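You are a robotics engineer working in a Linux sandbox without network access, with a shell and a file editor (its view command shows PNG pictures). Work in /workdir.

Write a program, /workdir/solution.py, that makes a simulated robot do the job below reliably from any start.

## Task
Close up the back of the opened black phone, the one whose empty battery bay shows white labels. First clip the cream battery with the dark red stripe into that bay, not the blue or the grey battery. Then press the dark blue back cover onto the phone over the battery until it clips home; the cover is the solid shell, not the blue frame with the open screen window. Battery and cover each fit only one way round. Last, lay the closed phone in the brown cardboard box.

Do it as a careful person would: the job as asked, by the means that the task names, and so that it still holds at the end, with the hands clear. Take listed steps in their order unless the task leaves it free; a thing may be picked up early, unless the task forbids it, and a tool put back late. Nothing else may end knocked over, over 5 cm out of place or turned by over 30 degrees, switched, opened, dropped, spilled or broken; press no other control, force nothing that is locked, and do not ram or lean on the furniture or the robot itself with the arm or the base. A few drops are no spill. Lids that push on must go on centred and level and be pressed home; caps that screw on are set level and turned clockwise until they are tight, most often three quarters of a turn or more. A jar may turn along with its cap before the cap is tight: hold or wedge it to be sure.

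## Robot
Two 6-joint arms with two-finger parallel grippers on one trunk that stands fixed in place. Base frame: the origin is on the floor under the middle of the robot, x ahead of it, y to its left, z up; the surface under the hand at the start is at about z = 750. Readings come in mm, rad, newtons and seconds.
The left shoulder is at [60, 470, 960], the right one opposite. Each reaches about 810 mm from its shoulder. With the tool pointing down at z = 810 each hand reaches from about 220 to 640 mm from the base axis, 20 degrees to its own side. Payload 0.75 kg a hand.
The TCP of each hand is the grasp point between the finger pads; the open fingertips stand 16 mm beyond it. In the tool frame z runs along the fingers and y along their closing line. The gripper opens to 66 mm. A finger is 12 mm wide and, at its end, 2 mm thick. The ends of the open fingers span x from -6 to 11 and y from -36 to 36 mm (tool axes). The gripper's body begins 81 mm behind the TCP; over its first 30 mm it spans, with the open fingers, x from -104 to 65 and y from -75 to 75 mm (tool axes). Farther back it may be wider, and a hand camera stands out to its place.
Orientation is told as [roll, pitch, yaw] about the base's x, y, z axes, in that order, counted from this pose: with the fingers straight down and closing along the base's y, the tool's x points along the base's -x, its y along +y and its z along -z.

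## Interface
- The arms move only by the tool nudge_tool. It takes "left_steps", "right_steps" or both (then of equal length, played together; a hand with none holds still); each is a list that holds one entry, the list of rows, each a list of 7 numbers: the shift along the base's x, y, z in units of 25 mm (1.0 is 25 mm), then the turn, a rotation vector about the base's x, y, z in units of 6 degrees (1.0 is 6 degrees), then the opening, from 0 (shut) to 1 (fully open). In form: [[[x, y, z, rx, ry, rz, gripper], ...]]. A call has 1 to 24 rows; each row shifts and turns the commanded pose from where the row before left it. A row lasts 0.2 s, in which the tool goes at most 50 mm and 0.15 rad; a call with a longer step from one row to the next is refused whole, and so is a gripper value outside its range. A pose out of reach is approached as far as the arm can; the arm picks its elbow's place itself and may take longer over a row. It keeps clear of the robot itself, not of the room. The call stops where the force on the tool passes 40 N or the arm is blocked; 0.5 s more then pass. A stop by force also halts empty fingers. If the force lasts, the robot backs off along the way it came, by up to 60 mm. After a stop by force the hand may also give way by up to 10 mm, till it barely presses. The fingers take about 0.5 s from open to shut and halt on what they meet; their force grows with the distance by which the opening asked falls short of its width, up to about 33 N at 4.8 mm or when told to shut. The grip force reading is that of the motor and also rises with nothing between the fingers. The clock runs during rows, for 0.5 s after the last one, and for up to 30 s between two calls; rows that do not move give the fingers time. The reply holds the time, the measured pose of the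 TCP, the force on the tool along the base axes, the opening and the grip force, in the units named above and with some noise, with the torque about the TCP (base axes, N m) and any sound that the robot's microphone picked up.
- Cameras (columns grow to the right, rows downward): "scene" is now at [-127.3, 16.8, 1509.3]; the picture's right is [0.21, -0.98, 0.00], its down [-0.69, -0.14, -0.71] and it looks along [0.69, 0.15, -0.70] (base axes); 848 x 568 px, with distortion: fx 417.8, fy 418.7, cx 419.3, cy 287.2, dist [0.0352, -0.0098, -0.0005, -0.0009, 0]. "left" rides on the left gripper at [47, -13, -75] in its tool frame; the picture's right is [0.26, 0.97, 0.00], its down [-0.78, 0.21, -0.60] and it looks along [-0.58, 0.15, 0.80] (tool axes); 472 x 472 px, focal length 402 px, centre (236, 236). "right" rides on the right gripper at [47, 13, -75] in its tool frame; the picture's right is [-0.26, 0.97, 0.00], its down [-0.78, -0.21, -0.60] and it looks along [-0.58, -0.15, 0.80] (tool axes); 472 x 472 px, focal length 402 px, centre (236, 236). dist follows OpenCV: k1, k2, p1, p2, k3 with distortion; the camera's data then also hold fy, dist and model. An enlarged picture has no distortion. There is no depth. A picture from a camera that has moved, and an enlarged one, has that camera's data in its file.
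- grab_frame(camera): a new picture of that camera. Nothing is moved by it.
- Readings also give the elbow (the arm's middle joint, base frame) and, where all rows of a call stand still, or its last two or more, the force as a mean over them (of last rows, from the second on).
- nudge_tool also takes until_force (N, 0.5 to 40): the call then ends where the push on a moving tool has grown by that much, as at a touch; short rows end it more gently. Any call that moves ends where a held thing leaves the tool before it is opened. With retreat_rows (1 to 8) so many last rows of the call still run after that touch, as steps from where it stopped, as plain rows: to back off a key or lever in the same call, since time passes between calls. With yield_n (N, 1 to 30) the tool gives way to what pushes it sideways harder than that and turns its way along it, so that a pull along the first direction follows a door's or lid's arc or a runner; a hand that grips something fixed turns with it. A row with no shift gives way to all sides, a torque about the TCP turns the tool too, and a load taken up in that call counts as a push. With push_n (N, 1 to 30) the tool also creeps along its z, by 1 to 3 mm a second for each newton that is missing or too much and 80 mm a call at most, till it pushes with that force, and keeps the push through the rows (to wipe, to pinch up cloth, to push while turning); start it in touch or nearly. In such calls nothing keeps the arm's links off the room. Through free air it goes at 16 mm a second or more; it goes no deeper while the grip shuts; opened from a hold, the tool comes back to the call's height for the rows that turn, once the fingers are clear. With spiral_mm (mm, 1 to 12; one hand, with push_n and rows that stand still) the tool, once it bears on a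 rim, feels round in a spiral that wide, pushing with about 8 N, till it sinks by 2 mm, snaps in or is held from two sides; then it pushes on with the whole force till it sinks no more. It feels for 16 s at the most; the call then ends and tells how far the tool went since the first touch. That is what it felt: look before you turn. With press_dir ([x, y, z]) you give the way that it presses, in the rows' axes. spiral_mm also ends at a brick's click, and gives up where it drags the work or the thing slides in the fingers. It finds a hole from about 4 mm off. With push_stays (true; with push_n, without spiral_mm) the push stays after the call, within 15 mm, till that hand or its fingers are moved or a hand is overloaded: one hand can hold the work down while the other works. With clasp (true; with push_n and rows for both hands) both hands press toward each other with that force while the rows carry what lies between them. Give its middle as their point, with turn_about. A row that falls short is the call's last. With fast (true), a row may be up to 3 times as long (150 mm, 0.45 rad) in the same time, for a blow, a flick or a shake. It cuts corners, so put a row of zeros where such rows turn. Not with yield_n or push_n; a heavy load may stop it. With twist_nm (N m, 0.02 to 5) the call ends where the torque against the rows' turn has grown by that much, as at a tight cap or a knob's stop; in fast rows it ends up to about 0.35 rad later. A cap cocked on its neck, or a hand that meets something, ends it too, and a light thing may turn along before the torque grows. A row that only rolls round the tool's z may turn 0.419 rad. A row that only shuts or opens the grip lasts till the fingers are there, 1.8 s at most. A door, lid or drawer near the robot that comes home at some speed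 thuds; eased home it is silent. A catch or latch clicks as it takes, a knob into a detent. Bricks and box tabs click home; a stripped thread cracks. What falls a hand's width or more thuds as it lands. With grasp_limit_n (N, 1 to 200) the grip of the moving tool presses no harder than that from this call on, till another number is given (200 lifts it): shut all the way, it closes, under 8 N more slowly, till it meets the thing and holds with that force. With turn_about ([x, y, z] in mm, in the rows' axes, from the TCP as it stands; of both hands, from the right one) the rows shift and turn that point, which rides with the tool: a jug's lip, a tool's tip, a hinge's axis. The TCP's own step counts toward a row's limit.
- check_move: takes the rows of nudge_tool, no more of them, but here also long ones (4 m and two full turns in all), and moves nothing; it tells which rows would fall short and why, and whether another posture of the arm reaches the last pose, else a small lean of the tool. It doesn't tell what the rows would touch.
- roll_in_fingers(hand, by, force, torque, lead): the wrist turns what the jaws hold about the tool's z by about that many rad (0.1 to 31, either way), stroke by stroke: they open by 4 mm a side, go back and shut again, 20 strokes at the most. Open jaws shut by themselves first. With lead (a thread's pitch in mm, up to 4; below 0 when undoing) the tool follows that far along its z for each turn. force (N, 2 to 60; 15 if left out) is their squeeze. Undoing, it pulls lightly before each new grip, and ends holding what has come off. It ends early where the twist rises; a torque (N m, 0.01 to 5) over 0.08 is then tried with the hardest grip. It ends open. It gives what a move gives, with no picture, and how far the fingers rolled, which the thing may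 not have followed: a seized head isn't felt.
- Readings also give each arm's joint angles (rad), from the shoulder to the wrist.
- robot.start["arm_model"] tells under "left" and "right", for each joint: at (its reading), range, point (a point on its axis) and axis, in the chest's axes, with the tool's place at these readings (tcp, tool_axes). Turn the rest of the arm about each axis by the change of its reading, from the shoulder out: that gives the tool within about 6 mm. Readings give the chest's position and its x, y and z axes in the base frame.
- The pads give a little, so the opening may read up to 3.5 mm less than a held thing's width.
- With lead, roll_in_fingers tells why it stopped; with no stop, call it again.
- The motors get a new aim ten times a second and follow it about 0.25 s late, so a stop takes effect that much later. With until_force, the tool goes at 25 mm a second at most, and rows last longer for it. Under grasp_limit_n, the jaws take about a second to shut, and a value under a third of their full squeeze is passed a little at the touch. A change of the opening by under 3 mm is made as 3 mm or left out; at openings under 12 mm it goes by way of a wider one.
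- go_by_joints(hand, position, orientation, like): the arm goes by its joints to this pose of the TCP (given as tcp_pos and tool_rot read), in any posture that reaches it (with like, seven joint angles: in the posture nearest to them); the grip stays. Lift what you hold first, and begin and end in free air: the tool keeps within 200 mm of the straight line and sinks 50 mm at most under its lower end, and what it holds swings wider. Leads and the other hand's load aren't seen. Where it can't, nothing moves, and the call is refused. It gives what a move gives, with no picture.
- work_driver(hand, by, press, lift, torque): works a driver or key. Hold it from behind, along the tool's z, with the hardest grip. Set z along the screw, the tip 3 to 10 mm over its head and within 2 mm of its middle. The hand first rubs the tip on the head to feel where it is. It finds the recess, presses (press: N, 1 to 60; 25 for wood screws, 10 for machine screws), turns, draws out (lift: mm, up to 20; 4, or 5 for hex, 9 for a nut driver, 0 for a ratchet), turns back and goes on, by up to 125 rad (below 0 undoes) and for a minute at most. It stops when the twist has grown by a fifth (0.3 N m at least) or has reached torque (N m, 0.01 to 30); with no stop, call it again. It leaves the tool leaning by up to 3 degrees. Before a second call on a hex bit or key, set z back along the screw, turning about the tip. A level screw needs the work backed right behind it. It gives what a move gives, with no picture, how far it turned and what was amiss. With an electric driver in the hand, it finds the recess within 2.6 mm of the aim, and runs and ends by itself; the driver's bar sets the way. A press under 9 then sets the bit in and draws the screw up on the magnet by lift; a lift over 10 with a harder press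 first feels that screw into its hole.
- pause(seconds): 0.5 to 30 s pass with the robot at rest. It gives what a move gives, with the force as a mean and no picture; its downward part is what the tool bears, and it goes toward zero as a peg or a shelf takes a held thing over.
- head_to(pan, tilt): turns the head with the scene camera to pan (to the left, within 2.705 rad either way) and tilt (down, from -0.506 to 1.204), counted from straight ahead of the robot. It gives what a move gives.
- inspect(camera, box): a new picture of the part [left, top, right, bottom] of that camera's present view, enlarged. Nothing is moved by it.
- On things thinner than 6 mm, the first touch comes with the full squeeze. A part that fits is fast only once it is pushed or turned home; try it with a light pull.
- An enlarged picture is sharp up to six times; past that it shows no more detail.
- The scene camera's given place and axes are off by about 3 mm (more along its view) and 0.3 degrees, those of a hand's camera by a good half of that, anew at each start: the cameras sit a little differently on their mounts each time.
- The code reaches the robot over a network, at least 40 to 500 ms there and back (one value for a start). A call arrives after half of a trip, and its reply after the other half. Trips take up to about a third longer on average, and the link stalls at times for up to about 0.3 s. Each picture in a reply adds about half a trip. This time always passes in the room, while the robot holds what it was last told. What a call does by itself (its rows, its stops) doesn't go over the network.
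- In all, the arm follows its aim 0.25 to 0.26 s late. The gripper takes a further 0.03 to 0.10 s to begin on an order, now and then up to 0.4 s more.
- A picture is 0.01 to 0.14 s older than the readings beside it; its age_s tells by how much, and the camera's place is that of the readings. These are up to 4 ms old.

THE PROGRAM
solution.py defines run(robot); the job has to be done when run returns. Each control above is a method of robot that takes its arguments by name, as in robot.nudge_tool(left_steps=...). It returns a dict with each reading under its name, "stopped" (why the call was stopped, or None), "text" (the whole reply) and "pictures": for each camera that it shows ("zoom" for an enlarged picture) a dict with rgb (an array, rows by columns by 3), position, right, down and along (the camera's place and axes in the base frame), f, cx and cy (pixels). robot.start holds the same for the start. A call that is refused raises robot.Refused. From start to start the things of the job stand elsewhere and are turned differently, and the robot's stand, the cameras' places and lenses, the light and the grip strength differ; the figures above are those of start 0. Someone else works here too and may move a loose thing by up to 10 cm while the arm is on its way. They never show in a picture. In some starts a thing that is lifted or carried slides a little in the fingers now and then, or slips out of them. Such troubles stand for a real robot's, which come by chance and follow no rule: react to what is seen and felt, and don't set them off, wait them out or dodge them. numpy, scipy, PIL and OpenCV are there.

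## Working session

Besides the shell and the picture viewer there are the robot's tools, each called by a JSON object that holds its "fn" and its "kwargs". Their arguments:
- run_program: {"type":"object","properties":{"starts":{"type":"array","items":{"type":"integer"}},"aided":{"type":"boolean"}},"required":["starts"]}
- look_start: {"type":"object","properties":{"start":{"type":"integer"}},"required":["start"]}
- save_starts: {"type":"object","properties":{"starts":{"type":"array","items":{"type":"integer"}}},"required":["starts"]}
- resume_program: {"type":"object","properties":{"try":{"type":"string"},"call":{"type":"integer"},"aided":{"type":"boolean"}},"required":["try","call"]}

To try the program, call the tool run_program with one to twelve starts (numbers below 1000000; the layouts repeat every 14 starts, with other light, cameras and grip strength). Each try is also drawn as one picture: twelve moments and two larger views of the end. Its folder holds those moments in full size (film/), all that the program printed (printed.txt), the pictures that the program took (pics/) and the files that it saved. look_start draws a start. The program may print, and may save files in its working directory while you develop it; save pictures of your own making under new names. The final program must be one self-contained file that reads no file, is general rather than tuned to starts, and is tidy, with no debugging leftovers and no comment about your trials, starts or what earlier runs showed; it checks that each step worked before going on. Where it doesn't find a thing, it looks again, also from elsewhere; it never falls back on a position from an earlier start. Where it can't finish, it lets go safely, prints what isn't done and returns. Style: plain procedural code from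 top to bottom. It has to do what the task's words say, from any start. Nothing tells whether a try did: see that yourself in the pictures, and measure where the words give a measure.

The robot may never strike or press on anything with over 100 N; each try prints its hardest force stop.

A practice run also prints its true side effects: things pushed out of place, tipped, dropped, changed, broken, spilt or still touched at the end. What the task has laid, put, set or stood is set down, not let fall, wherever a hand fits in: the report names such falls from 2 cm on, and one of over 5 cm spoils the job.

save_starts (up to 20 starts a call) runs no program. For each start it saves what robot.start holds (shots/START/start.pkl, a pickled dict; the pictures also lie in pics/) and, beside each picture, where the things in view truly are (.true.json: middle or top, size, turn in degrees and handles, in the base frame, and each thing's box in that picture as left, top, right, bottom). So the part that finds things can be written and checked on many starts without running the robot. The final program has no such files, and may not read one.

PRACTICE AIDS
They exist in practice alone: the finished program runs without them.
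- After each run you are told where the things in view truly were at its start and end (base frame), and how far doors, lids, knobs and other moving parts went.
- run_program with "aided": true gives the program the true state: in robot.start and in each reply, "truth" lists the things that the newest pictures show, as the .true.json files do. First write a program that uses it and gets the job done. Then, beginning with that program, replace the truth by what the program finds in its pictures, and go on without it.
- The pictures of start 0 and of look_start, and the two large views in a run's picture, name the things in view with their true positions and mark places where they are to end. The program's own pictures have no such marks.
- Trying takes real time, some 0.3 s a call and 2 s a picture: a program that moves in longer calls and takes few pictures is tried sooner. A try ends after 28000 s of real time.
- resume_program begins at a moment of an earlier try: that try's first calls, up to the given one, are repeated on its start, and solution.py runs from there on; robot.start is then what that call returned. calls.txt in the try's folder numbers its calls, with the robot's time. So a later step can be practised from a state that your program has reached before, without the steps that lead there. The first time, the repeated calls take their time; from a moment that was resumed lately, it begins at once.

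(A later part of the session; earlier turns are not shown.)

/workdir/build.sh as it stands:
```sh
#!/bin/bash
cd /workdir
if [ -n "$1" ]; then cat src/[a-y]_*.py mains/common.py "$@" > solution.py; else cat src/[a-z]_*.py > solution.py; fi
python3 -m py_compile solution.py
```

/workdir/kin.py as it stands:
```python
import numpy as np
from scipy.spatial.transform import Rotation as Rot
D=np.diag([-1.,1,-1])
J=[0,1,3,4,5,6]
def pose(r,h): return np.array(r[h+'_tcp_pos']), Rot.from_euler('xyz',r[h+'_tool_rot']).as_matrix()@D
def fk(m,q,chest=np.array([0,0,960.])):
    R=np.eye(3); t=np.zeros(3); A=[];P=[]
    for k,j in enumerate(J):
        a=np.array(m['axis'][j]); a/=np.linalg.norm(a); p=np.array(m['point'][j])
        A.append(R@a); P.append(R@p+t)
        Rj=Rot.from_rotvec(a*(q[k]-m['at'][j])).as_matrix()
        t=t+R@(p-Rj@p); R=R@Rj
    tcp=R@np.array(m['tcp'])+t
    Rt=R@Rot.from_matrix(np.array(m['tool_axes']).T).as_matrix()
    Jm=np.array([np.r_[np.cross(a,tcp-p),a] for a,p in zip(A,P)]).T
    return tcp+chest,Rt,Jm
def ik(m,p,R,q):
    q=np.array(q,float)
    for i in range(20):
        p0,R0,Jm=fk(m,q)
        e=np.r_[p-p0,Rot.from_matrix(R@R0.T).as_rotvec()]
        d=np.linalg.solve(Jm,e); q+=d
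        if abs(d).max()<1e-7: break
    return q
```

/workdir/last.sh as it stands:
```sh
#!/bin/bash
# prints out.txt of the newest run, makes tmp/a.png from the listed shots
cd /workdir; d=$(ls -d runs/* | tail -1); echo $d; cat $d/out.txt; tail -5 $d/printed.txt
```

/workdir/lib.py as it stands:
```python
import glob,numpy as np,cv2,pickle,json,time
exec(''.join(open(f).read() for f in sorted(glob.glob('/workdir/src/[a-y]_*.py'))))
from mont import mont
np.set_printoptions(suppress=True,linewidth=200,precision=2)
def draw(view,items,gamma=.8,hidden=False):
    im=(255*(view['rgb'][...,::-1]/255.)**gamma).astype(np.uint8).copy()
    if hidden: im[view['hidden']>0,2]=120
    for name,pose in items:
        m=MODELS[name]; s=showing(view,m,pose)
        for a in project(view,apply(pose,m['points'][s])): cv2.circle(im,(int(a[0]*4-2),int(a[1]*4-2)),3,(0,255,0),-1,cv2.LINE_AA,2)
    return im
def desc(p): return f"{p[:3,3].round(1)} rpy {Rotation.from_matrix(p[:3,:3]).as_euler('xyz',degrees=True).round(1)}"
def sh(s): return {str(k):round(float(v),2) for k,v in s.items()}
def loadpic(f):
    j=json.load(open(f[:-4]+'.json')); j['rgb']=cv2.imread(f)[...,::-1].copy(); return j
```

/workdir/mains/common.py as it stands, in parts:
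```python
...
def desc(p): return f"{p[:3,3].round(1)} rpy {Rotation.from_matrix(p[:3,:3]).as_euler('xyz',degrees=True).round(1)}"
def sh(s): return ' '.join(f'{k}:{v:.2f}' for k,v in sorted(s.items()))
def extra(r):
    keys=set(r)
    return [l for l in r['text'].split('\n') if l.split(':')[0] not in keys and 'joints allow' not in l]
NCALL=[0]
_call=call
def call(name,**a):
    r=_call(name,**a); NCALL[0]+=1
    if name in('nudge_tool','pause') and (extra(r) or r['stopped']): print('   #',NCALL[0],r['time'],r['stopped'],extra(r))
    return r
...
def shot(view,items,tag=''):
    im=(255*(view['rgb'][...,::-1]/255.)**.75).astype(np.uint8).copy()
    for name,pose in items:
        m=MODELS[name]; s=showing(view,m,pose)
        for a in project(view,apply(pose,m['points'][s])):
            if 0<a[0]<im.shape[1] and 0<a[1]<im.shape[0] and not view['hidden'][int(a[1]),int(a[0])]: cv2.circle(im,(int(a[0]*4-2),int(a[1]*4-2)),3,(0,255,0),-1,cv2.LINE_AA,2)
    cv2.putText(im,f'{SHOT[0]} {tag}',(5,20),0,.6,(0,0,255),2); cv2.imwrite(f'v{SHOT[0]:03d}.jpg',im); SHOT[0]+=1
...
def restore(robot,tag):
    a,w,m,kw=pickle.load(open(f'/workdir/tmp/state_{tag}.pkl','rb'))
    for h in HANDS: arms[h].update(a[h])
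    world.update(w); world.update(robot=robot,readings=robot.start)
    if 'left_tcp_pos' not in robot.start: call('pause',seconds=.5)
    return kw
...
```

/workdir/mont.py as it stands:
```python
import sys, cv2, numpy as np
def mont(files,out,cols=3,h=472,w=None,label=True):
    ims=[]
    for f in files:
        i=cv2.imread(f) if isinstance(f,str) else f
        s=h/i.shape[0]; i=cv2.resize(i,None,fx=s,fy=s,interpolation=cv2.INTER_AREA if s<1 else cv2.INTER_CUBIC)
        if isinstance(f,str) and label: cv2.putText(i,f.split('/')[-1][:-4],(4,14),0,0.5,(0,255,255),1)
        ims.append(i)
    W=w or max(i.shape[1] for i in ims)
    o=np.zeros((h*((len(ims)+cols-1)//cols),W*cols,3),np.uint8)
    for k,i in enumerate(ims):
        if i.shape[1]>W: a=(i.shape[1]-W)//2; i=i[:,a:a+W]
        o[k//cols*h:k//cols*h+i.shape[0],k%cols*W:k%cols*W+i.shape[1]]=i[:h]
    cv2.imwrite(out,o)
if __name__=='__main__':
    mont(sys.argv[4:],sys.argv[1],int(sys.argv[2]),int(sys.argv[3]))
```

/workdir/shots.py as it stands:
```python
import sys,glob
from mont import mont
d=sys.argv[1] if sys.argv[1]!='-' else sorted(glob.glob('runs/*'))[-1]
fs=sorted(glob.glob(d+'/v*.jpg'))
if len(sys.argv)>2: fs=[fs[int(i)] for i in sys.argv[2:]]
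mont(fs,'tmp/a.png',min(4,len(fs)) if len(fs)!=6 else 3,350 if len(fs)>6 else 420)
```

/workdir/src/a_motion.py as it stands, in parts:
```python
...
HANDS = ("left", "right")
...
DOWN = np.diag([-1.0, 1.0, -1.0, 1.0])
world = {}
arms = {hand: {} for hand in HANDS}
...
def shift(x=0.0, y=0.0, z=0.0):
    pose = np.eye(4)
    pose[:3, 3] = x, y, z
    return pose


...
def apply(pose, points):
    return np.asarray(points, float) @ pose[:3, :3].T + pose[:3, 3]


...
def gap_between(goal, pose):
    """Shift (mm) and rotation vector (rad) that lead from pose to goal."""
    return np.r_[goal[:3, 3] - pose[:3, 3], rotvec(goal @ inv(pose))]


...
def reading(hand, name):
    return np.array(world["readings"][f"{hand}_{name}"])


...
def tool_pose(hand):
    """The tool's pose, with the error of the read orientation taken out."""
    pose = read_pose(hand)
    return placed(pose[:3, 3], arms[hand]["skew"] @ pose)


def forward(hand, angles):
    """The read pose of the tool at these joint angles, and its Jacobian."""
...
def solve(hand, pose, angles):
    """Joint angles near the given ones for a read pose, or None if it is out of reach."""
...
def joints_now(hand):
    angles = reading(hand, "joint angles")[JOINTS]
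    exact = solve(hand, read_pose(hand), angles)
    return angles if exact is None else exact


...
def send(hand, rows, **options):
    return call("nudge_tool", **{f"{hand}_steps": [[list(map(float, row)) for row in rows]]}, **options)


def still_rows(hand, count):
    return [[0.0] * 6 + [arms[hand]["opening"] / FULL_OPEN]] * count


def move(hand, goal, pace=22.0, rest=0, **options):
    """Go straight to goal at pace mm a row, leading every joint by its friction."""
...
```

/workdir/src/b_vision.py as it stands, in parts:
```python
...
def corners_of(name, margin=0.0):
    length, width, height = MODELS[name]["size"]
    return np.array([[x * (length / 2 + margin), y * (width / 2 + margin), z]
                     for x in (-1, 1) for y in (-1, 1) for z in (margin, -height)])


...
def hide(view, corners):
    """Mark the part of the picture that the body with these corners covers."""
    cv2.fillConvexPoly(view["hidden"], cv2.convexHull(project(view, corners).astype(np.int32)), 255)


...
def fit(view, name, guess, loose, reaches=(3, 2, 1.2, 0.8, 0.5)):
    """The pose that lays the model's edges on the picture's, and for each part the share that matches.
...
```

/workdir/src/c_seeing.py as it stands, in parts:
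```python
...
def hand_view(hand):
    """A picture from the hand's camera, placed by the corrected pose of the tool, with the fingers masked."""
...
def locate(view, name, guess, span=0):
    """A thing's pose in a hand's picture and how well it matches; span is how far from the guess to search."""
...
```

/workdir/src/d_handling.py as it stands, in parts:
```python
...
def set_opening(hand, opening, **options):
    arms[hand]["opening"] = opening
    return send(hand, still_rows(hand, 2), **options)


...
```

View /workdir/tmp/a.png

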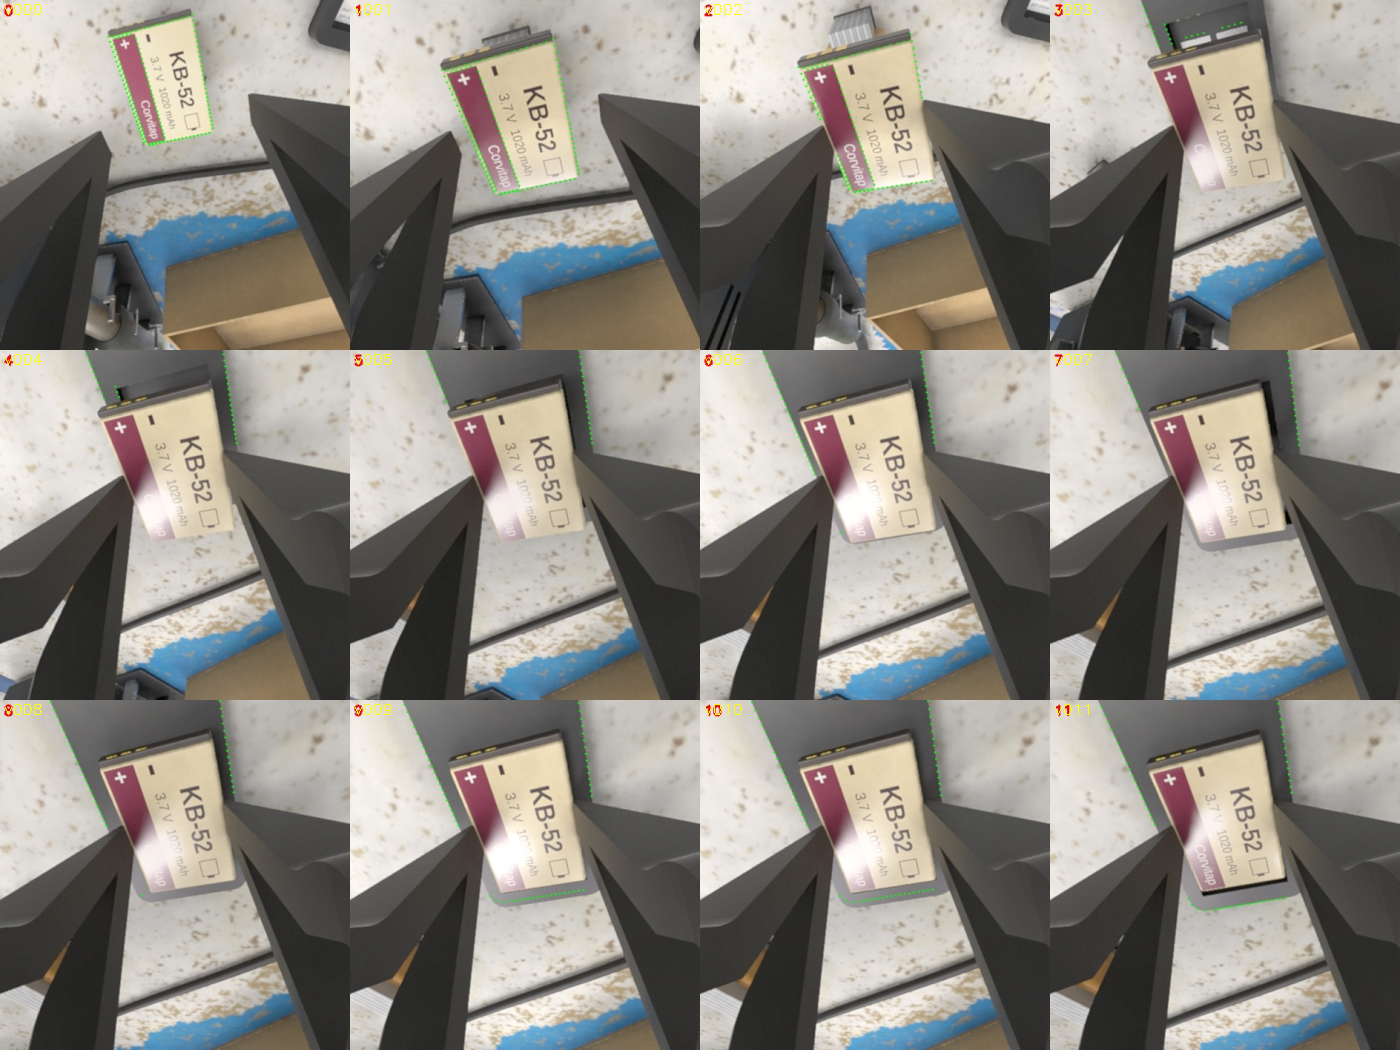

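```bash
cd /workdir && cat > mains/bat2.py <<'EOF'
def test(robot):
    print(robot.start.keys())
    kw=restore(robot,'bat'); h='right'; held=kw['held']; phone=kw['phone']@shift(2.8,-1.2)
    seat=shift(22,0,5)
    def see(tag,bat,phone):
        v=hand_view(h); bat,sb=locate(v,'battery',bat)
        hide(v,apply(bat,corners_of('battery',1))); phone,s=fit(v,'phone body',phone,[4,4,1,.5,.5,2]); shot(v,[('phone body',phone),('battery',bat)],tag)
        print(tag,'phone',desc(phone),sh(s),sh(sb),'| rel',desc(inv(phone@seat)@bat),reading(h,'contact_force'),'tool',desc(inv(phone)@v['tool']@inv(DOWN)))
        return bat,phone
    bat,phone=see('start',tool_pose(h)@held,phone)
    d=phone[:3,0]
    for i in range(5):
        send(h,[[*(d*1.2/25),0,0,0,0]]); bat,phone=see('slide',bat,phone)
    set_opening(h,44); call('pause',seconds=.5)
    bat,phone=see('open',bat,phone)
    move(h,shift(z=20)@tool_pose(h),pace=8,rest=1)
    bat,phone=see('up',bat,phone)
    set_opening(h,12)
    G=shift(22+3.2,0,16.4)@DOWN
    move(h,shift(z=8)@phone@G,pace=8,rest=1)
    for n in (5,10,15,20,25,30):
        r=send(h,still_rows(h,6),push_n=n); print(n,desc(inv(phone@G)@tool_pose(h)),reading(h,'contact_force'),r['time'])
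    move(h,shift(z=25)@tool_pose(h),pace=8,rest=1); set_opening(h,66)
    bat,phone=see('pressed',bat,phone)
EOF
./build.sh mains/bat2.py
```

```text
(no output)
```

{"fn": "resume_program", "kwargs": {"try": "013_start3", "call": 43}}

```text
start 3: the program ran to its end; ended at 68 s after 27 calls; force stops 1, the hardest at 40 N; side effects: none; picture: runs/014_start3/film.png
truly, at the start (base frame, mm): opened keypad phone middle [313.0, 17.0, 756.0], turned 64.0 degrees; box for repaired phones top [581.0, -29.0, 752.0], turned 102.0 degrees; hot air station plug middle [460.0, 350.0, 783.0], turned 90.0 degrees; phone back cover middle [350.0, 150.0, 781.0], turned 90.0 degrees; cream phone battery middle [350.0, -100.0, 788.0], turned 90.0 degrees; grey phone battery middle [495.0, 200.0, 753.0], turned 172.0 degrees; solder wire spool middle [366.0, 150.0, 763.0], turned 90.0 degrees; small transformer middle [354.0, -101.0, 767.0], turned 90.0 degrees; hot air station flex middle [463.0, 118.0, 757.0]; hot air heat knob middle [419.0, -252.0, 808.0], turned to -0.0 degrees (shut -120.0, open 120.0); blue phone battery middle [555.0, 175.0, 753.0], turned -160.0 degrees; charging hub plug middle [460.0, 447.0, 783.0], turned 90.0 degrees; cream socket adaptor middle [689.0, 233.0, 841.0], turned 80.0 degrees; hot air switch middle [424.0, -295.0, 807.0], turned to 12.0 degrees (shut 12.0, open -12.0); hot air station middle [495.0, -266.0, 817.0], turned -90.0 degrees; steel power unit middle [680.0, 311.0, 786.0], turned 107.0 degrees
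truly, at the end (base frame, mm): opened keypad phone middle [324.0, 31.0, 756.0], turned 64.0 degrees; cream phone battery middle [343.0, 22.0, 758.0], turned 64.0 degrees; small transformer middle [354.0, -100.0, 767.0], turned 90.0 degrees; phone back cover middle [350.0, 150.0, 781.0], turned 90.0 degrees; solder wire spool middle [366.0, 150.0, 763.0], turned 90.0 degrees; hot air station flex middle [463.0, 118.0, 757.0]; grey phone battery middle [495.0, 200.0, 753.0], turned 172.0 degrees; box for repaired phones middle [581.0, -29.0, 780.0], turned 102.0 degrees; green flux lid middle [280.0, 480.0, 771.0], turned 90.0 degrees; flux jar middle [280.0, 480.0, 762.0], turned 90.0 degrees; blue phone battery middle [555.0, 175.0, 753.0], turned -160.0 degrees; hot air station plug middle [460.0, 350.0, 783.0], turned 90.0 degrees; hot air heat knob middle [419.0, -252.0, 808.0], turned to -0.0 degrees (shut -120.0, open 120.0); hot air cradle middle [543.0, -188.0, 780.0], turned 90.0 degrees; hot air handpiece middle [534.0, -188.0, 795.0], turned -180.0 degrees; charging hub plug middle [460.0, 447.0, 783.0], turned 90.0 degrees
truly, parts that move: hot air heat knob turns from -120 (shut) to 120 (open) degrees: -0 at the start, -0 to -0 on the way, -0 at the end; hot air switch turns from 12 (shut) to -12 (open) degrees: 12 at the start, 12 to 12 on the way, 12 at the end
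```

```bash
cd /workdir && ./last.sh; python3 shots.py - 0 2 5 6 7 8
```

```text
runs/014_start3
dict_keys(['stopped', 'text', 'time', 'left_tcp_pos', 'left_tool_rot', 'left_contact_force', 'left_torque', 'left_opening', 'left_grip_force', 'left_joint angles', 'left_elbow', 'right_tcp_pos', 'right_tool_rot', 'right_contact_force', 'right_torque', 'right_opening', 'right_grip_force', 'right_joint angles', 'right_elbow', 'chest position', 'chest axes', 'head pan, tilt', 'taken', 'pictures', 'arm_model'])
start phone [312.5  23.4 759.4] rpy [ -0.2   0.8 -26.8] body:1.00 body:1.00 cap:1.00 stripe:0.90 | rel [-3.3  0.4 -0.8] rpy [ 0.2  3.4 -0.5] [5.1 9.4 6.1] tool [22.4  1.1 17.8] rpy [-2.8 -0.2 -0.4]
slide phone [312.5  23.4 759.5] rpy [ -0.2   0.8 -26.9] body:1.00 body:1.00 cap:1.00 stripe:0.90 | rel [-3.2  0.4 -1. ] rpy [ 0.1  3.8 -0.5] [2.9 6.6 5.4] tool [22.5  1.1 17.6] rpy [-2.8 -0.1 -0.4]
slide phone [312.5  23.4 759.5] rpy [ -0.2   0.8 -26.9] body:1.00 body:0.98 cap:1.00 stripe:0.90 | rel [-3.2  0.4 -1.1] rpy [ 0.   4.1 -0.5] [2.2 5.5 5. ] tool [22.5  1.  17.5] rpy [-2.8 -0.  -0.4]
slide phone [312.5  23.4 759.7] rpy [ -0.2   0.8 -26.9] body:1.00 body:0.98 cap:1.00 stripe:0.90 | rel [-3.2  0.4 -1.1] rpy [ 0.   4.2 -0.5] [-4.  -3.6  5.4] tool [22.6  1.  17.5] rpy [-2.7  0.  -0.4]
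slide phone [313.5  23.3 759.7] rpy [ -0.3   0.7 -27.1] body:1.00 body:0.98 cap:1.00 stripe:0.90 | rel [-1.   0.4 -1.3] rpy [-0.1  4.1 -0.6] [-10.1 -19.    3. ] tool [24.7  1.  17.4] rpy [-2.6  0.1 -0.5]
slide phone [313.5  23.2 759.7] rpy [ -0.4   0.7 -27.1] body:1.00 body:0.98 cap:1.00 stripe:0.90 | rel [-0.8  0.4 -1.4] rpy [-0.   4.1 -0.4] [-6.3 -9.4  3.8] tool [25.   1.  17.3] rpy [-2.5  0.1 -0.3]
open phone [315.3  24.8 759.6] rpy [ -0.6   0.6 -26.3] body:0.39 body:0.98 cap:1.00 stripe:0.78 | rel [-0.3  2.4 -5.5] rpy [-1.  -1.4  0.3] [-10.8 -16.3   2.7] tool [25.6 -1.3 17.5] rpy [-2.5  0.1 -1.2]
up phone [315.6  25.6 759.8] rpy [ -0.5   0.6 -26.2] body:0.99 body:1.00 cap:1.00 stripe:0.86 | rel [-0.3  0.4 -5.5] rpy [-1.7 -1.5 -0.1] [10.  16.9 -6.6] tool [26.4 -1.  40.8] rpy [-2.2  0.2 -1.4]
5 [-2.   0.8 -1.2] rpy [-0.7  0.2 -0. ] [ 5.9  9.6 -0.3] 56.3
10 [-2.3  6.3  0.4] rpy [-2.2  0.1 -0.1] [ -9.1 -15.1  15.6] 58.3
15 [-2.4  7.9  0.3] rpy [-2.8  0.1 -0.1] [-5.  -9.2 18.9] 60.1
20 [-2.5 10.6  0.4] rpy [-3.3  0.1 -0.1] [-10.5 -18.   22.3] 61.9
25 [-2.4 14.6  0.2] rpy [-4.4  0.1 -0.1] [ -9.4 -15.5  28.3] 63.7
   # 24 65.2 stopped in row 4 (right hand): the force on the tool passed its limit at 40 N (the readings are from after the stop); the commanded pose is now the measured one []
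30 [-3.  17.1 -0.2] rpy [-4.9 -0.  -0.1] [3.2 6.3 1.1] 65.2
pressed phone [315.9  24.6 759.9] rpy [ -0.5   0.5 -26.3] body:0.32 body:0.28 cap:0.76 stripe:0.45 | rel [-0.3  3.6 -4.5] rpy [-0.5 -0.6  0.2] [-0.6 -2.2 -6.8] tool [26.5 16.3 30.6] rpy [3.7 0.1 0.2]
```

View /workdir/tmp/a.png

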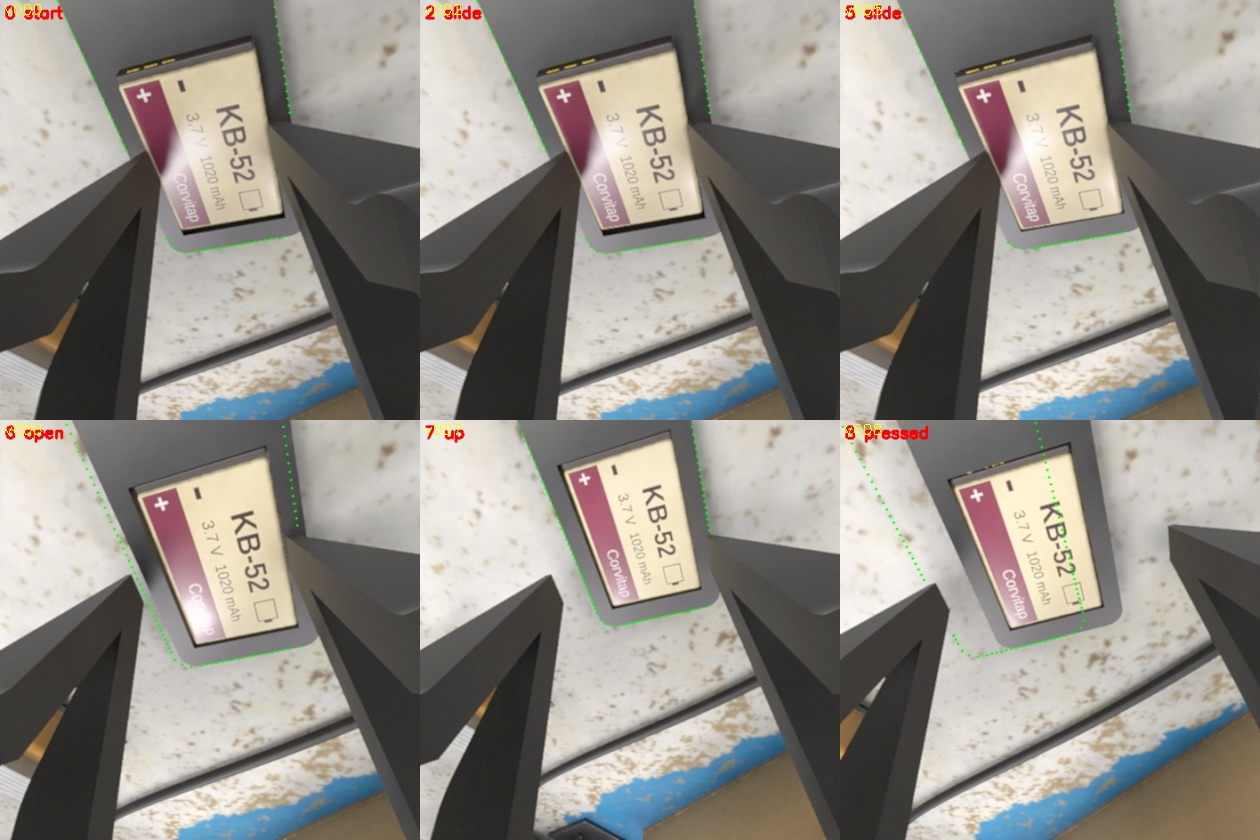

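```bash
cd /workdir && cat fric.py | head -30; sed -n 44,80p runs/014_start3/calls.txt | tr '\n' ';'; python3 - <<'EOF'
import re
s=open('mains/common.py').read()
s=s.replace("""    keys=set(r)
    return [l for l in r['text'].split('\\n') if l.split(':')[0] not in keys and 'joints allow' not in l]""","""    return [l for l in r['text'].split('\\n') if not l.startswith(('left_','right_','time','chest','head pan')) and 'joints allow' not in l]""")
open('mains/common.py','w').write(s)
EOF
cat > t_stiff.py <<'EOF'
from lib import *
import kin
for d in ('006_start1','007_start4','007_start10'):
    M,L,P=pickle.load(open(f'runs/{d}/log.pkl','rb'))
    class R: start={'arm_model':M,'chest position':L[0][3]['chest position']}
    world['robot']=R
    for h in HANDS:
        X=[];Y=[]
        for tag,hh,C,r in L:
            if hh!=h or r['stopped']: continue
            world['readings']=r; q=joints_now(h); T=shift(*C[0]); T[:3,:3]=C[1]
            qc=solve(h,T,q)
            if qc is None or abs(qc-q).max()>.06: continue
            J=forward(h,q)[1]
            tau=J[:3].T@reading(h,'contact_force')/1000+J[3:].T@reading(h,'torque')
            X.append(qc-q);Y.append(tau)
        if len(X)<15: continue
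        X=np.array(X);Y=np.array(Y)
        print(d,h,len(X),[(np.polyfit(X[:,j],Y[:,j],1).round(2).tolist(),round(np.corrcoef(X[:,j],Y[:,j])[0,1],2).item()) for j in range(6)])
EOF
python3 t_stiff.py
```

```text
from kin import *
import pickle,glob,sys
np.set_printoptions(suppress=True,linewidth=200,precision=1)
for run in sys.argv[1:]:
  M,L,P=pickle.load(open(f'runs/{run}/log.pkl','rb'))
  for hand in ('right','left'):
    rows=[];prev=None
    for tag,h,(p,R),r in L:
        if h!=hand: continue
        q=np.array(r[h+'_joint angles'])[J]; pm,Rm=pose(r,h)
        qm=ik(M[h],pm,Rm,q); qc=ik(M[h],p,R,q)
        sh=np.array(M[h]['point'][1])[:2]; Jm=fk(M[h],qm)[2]
        if prev is not None and tag in('big','small') and not r['stopped'] and np.linalg.norm(pm-p)<30: rows.append((qc-qm,qm-prev,Jm[2],tag=='big'))
        prev=qm
    E=np.array([r[0] for r in rows])*1000;Dq=np.array([r[1] for r in rows])*1000;Z=np.array([r[2] for r in rows])
    print(run,hand,len(rows))
    for j in range(6):
        out=[]
        for s in (1,-1):
            k=(s*Dq[:,j]>12)&(s*Dq[:,j]<400)
            A=np.c_[np.ones(k.sum()),(Z[k,j]-Z[:,j].mean())/100]
            c=np.linalg.lstsq(A,E[k,j],rcond=None)[0]
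            out.append(f'{s:+d}: n={k.sum():2d} mean {c[0]:6.1f} slope/100mm {c[1]:5.1f} sd {np.std(E[k,j]-A@c):4.1f}')
        print('  j',j,f'lever {Z[:,j].mean():5.0f}',' | '.join(out))
44 42.1 s grab_frame;45 43.1 s nudge_tool;46 43.2 s grab_frame;47 44.1 s nudge_tool;48 44.2 s grab_frame;49 45.2 s nudge_tool;50 45.2 s grab_frame;51 46.2 s nudge_tool;52 46.3 s grab_frame;53 47.2 s nudge_tool;54 47.3 s grab_frame;55 49.0 s nudge_tool;56 50.1 s pause;57 50.2 s grab_frame;58 51.7 s nudge_tool;59 51.8 s grab_frame;60 53.1 s nudge_tool;61 54.5 s nudge_tool;62 56.3 s nudge_tool;63 58.3 s nudge_tool;64 60.1 s nudge_tool;65 61.9 s nudge_tool;66 63.7 s nudge_tool;67 65.2 s nudge_tool;68 66.8 s nudge_tool;69 68.2 s nudge_tool;70 68.3 s grab_frame;007_start4 left 55 [([-41.44, -0.09], -0.23), ([41.72, 0.78], 0.59), ([-286.33, -7.32], -0.77), ([-3.19, 0.01], -0.13), ([205.16, -2.12], 0.54), ([-0.93, -0.01], -0.14)]
007_start4 right 56 [([-52.82, 0.08], -0.41), ([60.7, 1.1], 0.82), ([-358.11, -6.73], -0.83), ([-6.27, 0.07], -0.25), ([242.27, -2.26], 0.52), ([0.67, 0.01], 0.08)]
007_start10 left 58 [([-34.62, -0.08], -0.19), ([44.93, 1.26], 0.68), ([-384.98, -2.27], -0.8), ([-5.71, 0.0], -0.26), ([225.01, 0.39], 0.54), ([0.66, 0.0], 0.09)]
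007_start10 right 53 [([-33.24, -0.04], -0.3), ([49.32, 0.55], 0.62), ([-255.75, -6.69], -0.68), ([-0.45, 0.01], -0.03), ([183.35, -2.59], 0.55), ([-0.17, -0.01], -0.02)]
```

```bash
cd /workdir && cat > mains/press1.py <<'EOF'
def jstep(h,dq,n=3,rest=2,**kw):
    q=joints_now(h)
    g=gap_between(forward(h,q+np.array(dq)/1000)[0],forward(h,q)[0])
    return send(h,[[*(g[:3]/25/n),*(np.degrees(g[3:])/6/n),arms[h]['opening']/66]]*n+still_rows(h,rest),**kw)
def test(robot):
    kw=restore(robot,'bat'); h='right'; arms[h]['opening']=12
    p0=tool_pose(h); q0=joints_now(h); print(forward(h,q0)[1][:3])
    move(h,shift(z=-8)@p0,pace=4)
    def show(tag): print(tag,gap_between(tool_pose(h),p0)[:3],((joints_now(h)-q0)*1000),reading(h,'contact_force'),reading(h,'torque')*10)
    show('touch')
    for i in range(14):
        r=jstep(h,[0,10,0,0,0,0]); show(i)
        if r['stopped']: break
    for i in range(6):
        r=jstep(h,[0,-20,0,0,0,0]); show(i)
EOF
./build.sh mains/press1.py
```

```text
(no output)
```

{"fn": "resume_program", "kwargs": {"try": "014_start3", "call": 61}}

```text
start 3: the program ran to its end; ended at 83 s after 18 calls; force stops 1, the hardest at 40 N; side effects: none; picture: runs/015_start3/film.png
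truly, at the start (base frame, mm): opened keypad phone middle [313.0, 17.0, 756.0], turned 64.0 degrees; box for repaired phones top [581.0, -29.0, 752.0], turned 102.0 degrees; hot air station plug middle [460.0, 350.0, 783.0], turned 90.0 degrees; phone back cover middle [350.0, 150.0, 781.0], turned 90.0 degrees; cream phone battery middle [350.0, -100.0, 788.0], turned 90.0 degrees; grey phone battery middle [495.0, 200.0, 753.0], turned 172.0 degrees; solder wire spool middle [366.0, 150.0, 763.0], turned 90.0 degrees; small transformer middle [354.0, -101.0, 767.0], turned 90.0 degrees; hot air station flex middle [463.0, 118.0, 757.0]; hot air heat knob middle [419.0, -252.0, 808.0], turned to -0.0 degrees (shut -120.0, open 120.0); blue phone battery middle [555.0, 175.0, 753.0], turned -160.0 degrees; charging hub plug middle [460.0, 447.0, 783.0], turned 90.0 degrees; cream socket adaptor middle [689.0, 233.0, 841.0], turned 80.0 degrees; hot air switch middle [424.0, -295.0, 807.0], turned to 12.0 degrees (shut 12.0, open -12.0); hot air station middle [495.0, -266.0, 817.0], turned -90.0 degrees; steel power unit middle [680.0, 311.0, 786.0], turned 107.0 degrees
truly, at the end (base frame, mm): opened keypad phone middle [318.0, 23.0, 756.0], turned 65.0 degrees; cream phone battery middle [338.0, 13.0, 758.0], turned 65.0 degrees; small transformer middle [354.0, -100.0, 767.0], turned 90.0 degrees; phone back cover middle [350.0, 150.0, 781.0], turned 90.0 degrees; solder wire spool middle [366.0, 150.0, 763.0], turned 90.0 degrees; hot air station flex middle [463.0, 118.0, 757.0]; green flux lid middle [280.0, 480.0, 771.0], turned 90.0 degrees; grey phone battery middle [495.0, 200.0, 753.0], turned 172.0 degrees; box for repaired phones middle [581.0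, -29.0, 780.0], turned 102.0 degrees; flux jar middle [280.0, 480.0, 762.0], turned 90.0 degrees; blue phone battery middle [555.0, 175.0, 753.0], turned -160.0 degrees; hot air station plug middle [460.0, 350.0, 783.0], turned 90.0 degrees; hot air heat knob middle [419.0, -252.0, 808.0], turned to -0.0 degrees (shut -120.0, open 120.0); hot air handpiece middle [534.0, -188.0, 795.0], turned -180.0 degrees; hot air cradle middle [543.0, -188.0, 780.0], turned 90.0 degrees; charging hub plug middle [460.0, 447.0, 783.0], turned 90.0 degrees
truly, parts that move: hot air heat knob turns from -120 (shut) to 120 (open) degrees: -0 at the start, -0 to -0 on the way, -0 at the end; hot air switch turns from 12 (shut) to -12 (open) degrees: 12 at the start, 12 to 12 on the way, 12 at the end
```

```bash
cd /workdir && ./last.sh
```

```text
runs/015_start3
[[-480.6  -88.9 -151.4 -164.2  -98.    -0. ]
 [ 278.4 -155.7 -265.1   92.4 -174.    -0. ]
 [   0.  -555.4 -276.7   -3.1    4.1    0. ]]
touch [-1.7 -3.  -5. ] [ -0.   -9.8  37.3  -0.2 -31.6  -4.5] [12.6 20.5 -1.7] [-2.5  1.2 -0.6]
0 [-2.4 -4.1 -4.5] [  0.5 -10.2  36.5  -1.4 -23.4  -3.5] [0.9 0.8 0.3] [-0.5 -0.1  0.3]
1 [-1.8 -3.2 -4.9] [ -0.   -9.2  35.9  -0.2 -28.7  -4.5] [-1.2 -3.1  3.2] [-0.8  0.1  0.1]
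   # 4 60.4 None ['heard: snap']
2 [-1.7 -3.  -5.1] [  0.7  -9.6  37.5  -2.3 -31.9  -3. ] [6.5 9.6 7.6] [-2.1  2.9 -0.2]
3 [-1.7 -3.2 -5. ] [  0.9  -7.2  32.4  -3.5 -25.3  -4.3] [-4.6 -8.4 10.4] [-0.5  1.7 -0.2]
4 [-1.5 -3.  -5.2] [  0.5  -2.4  23.4  -2.5 -17.2  -3.3] [ 0.3  0.  14. ] [-2.8  1.4  0.3]
5 [-1.4 -2.8 -5.2] [  0.5  -2.3  23.2  -2.5 -18.1  -5.2] [ -5.8 -11.   17. ] [ 2.9  0.5 -0.1]
6 [-1.6 -2.7 -5.4] [  0.9  -2.   23.4  -2.5 -18.5  -4.8] [ -7.1 -15.   20.5] [ 2.7 -0.9  0.6]
7 [-1.6 -2.5 -5.5] [  1.1  -1.1  22.   -2.5 -18.   -4.7] [-10. -18.  25.] [ 3.8  0.2 -0.1]
8 [-1.5 -2.3 -5.5] [  1.1   1.5  16.7  -2.5 -13.4  -3.7] [ -9.6 -18.2  26.4] [ 3.2 -0.9  0.4]
9 [-1.4 -2.2 -5.6] [  1.1   2.3  15.6  -2.6 -13.   -5.7] [-11.7 -20.6  31.2] [2.7 1.9 0.1]
   # 12 72.9 stopped in row 4 (right hand): the force on the tool passed its limit at 40 N (the readings are from after the stop); the commanded pose is now the measured one ['stops so far: 1, the hardest at 40 N', 'stopped in row 4 (right hand): the force on the tool passed its limit at 40 N (the readings are from after the stop); the commanded pose is now the measured one']
10 [-0.9 -1.4 -5.1] [ 1.8  8.9  0.7 -4.7 -0.8 -4.4] [ 9.3 15.4  3.5] [-2.   2.2 -0.3]
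   # 13 74.5 None ['stops so far: 1, the hardest at 40 N']
0 [-0.8 -1.4 -4.8] [ 1.6  5.1  7.1 -4.6 -7.4 -4.6] [11.3 20.  -4.7] [-2.4  2.2 -0.5]
   # 14 76.1 None ['stops so far: 1, the hardest at 40 N']
1 [-0.2 -0.3 -0.6] [ 1.6  2.7 -3.1 -4.5  4.2 -4.8] [-0.8 -0.5 -7.7] [ 2.6 -2.4  0. ]
   # 15 77.7 None ['stops so far: 1, the hardest at 40 N']
2 [ 2.2  3.2 10.8] [  1.3 -18.9  -0.9  -5.7  -1.5  -5.1] [ 3.1  6.3 -6.1] [ 1.  -0.5 -0.1]
   # 16 79.3 None ['stops so far: 1, the hardest at 40 N']
3 [ 3.3  6.8 21.1] [  1.1 -34.8  -5.9  -0.7   0.5  -8.3] [ 6.7 13.7 -5.6] [-3.2  0.4 -0.5]
   # 17 81.0 None ['stops so far: 1, the hardest at 40 N']
4 [ 5.1  9.4 31.7] [  1.1 -52.5  -7.8  -2.1   1.1  -7.3] [ 3.6  5.5 -7. ] [ 1.1 -0.5 -0.5]
   # 18 82.6 None ['stops so far: 1, the hardest at 40 N']
5 [ 6.9 12.  42.1] [  1.1 -66.4 -16.4  -3.5   7.6  -8.4] [ 2.2  4.3 -6.7] [ 0.  -0.4 -0.1]
```

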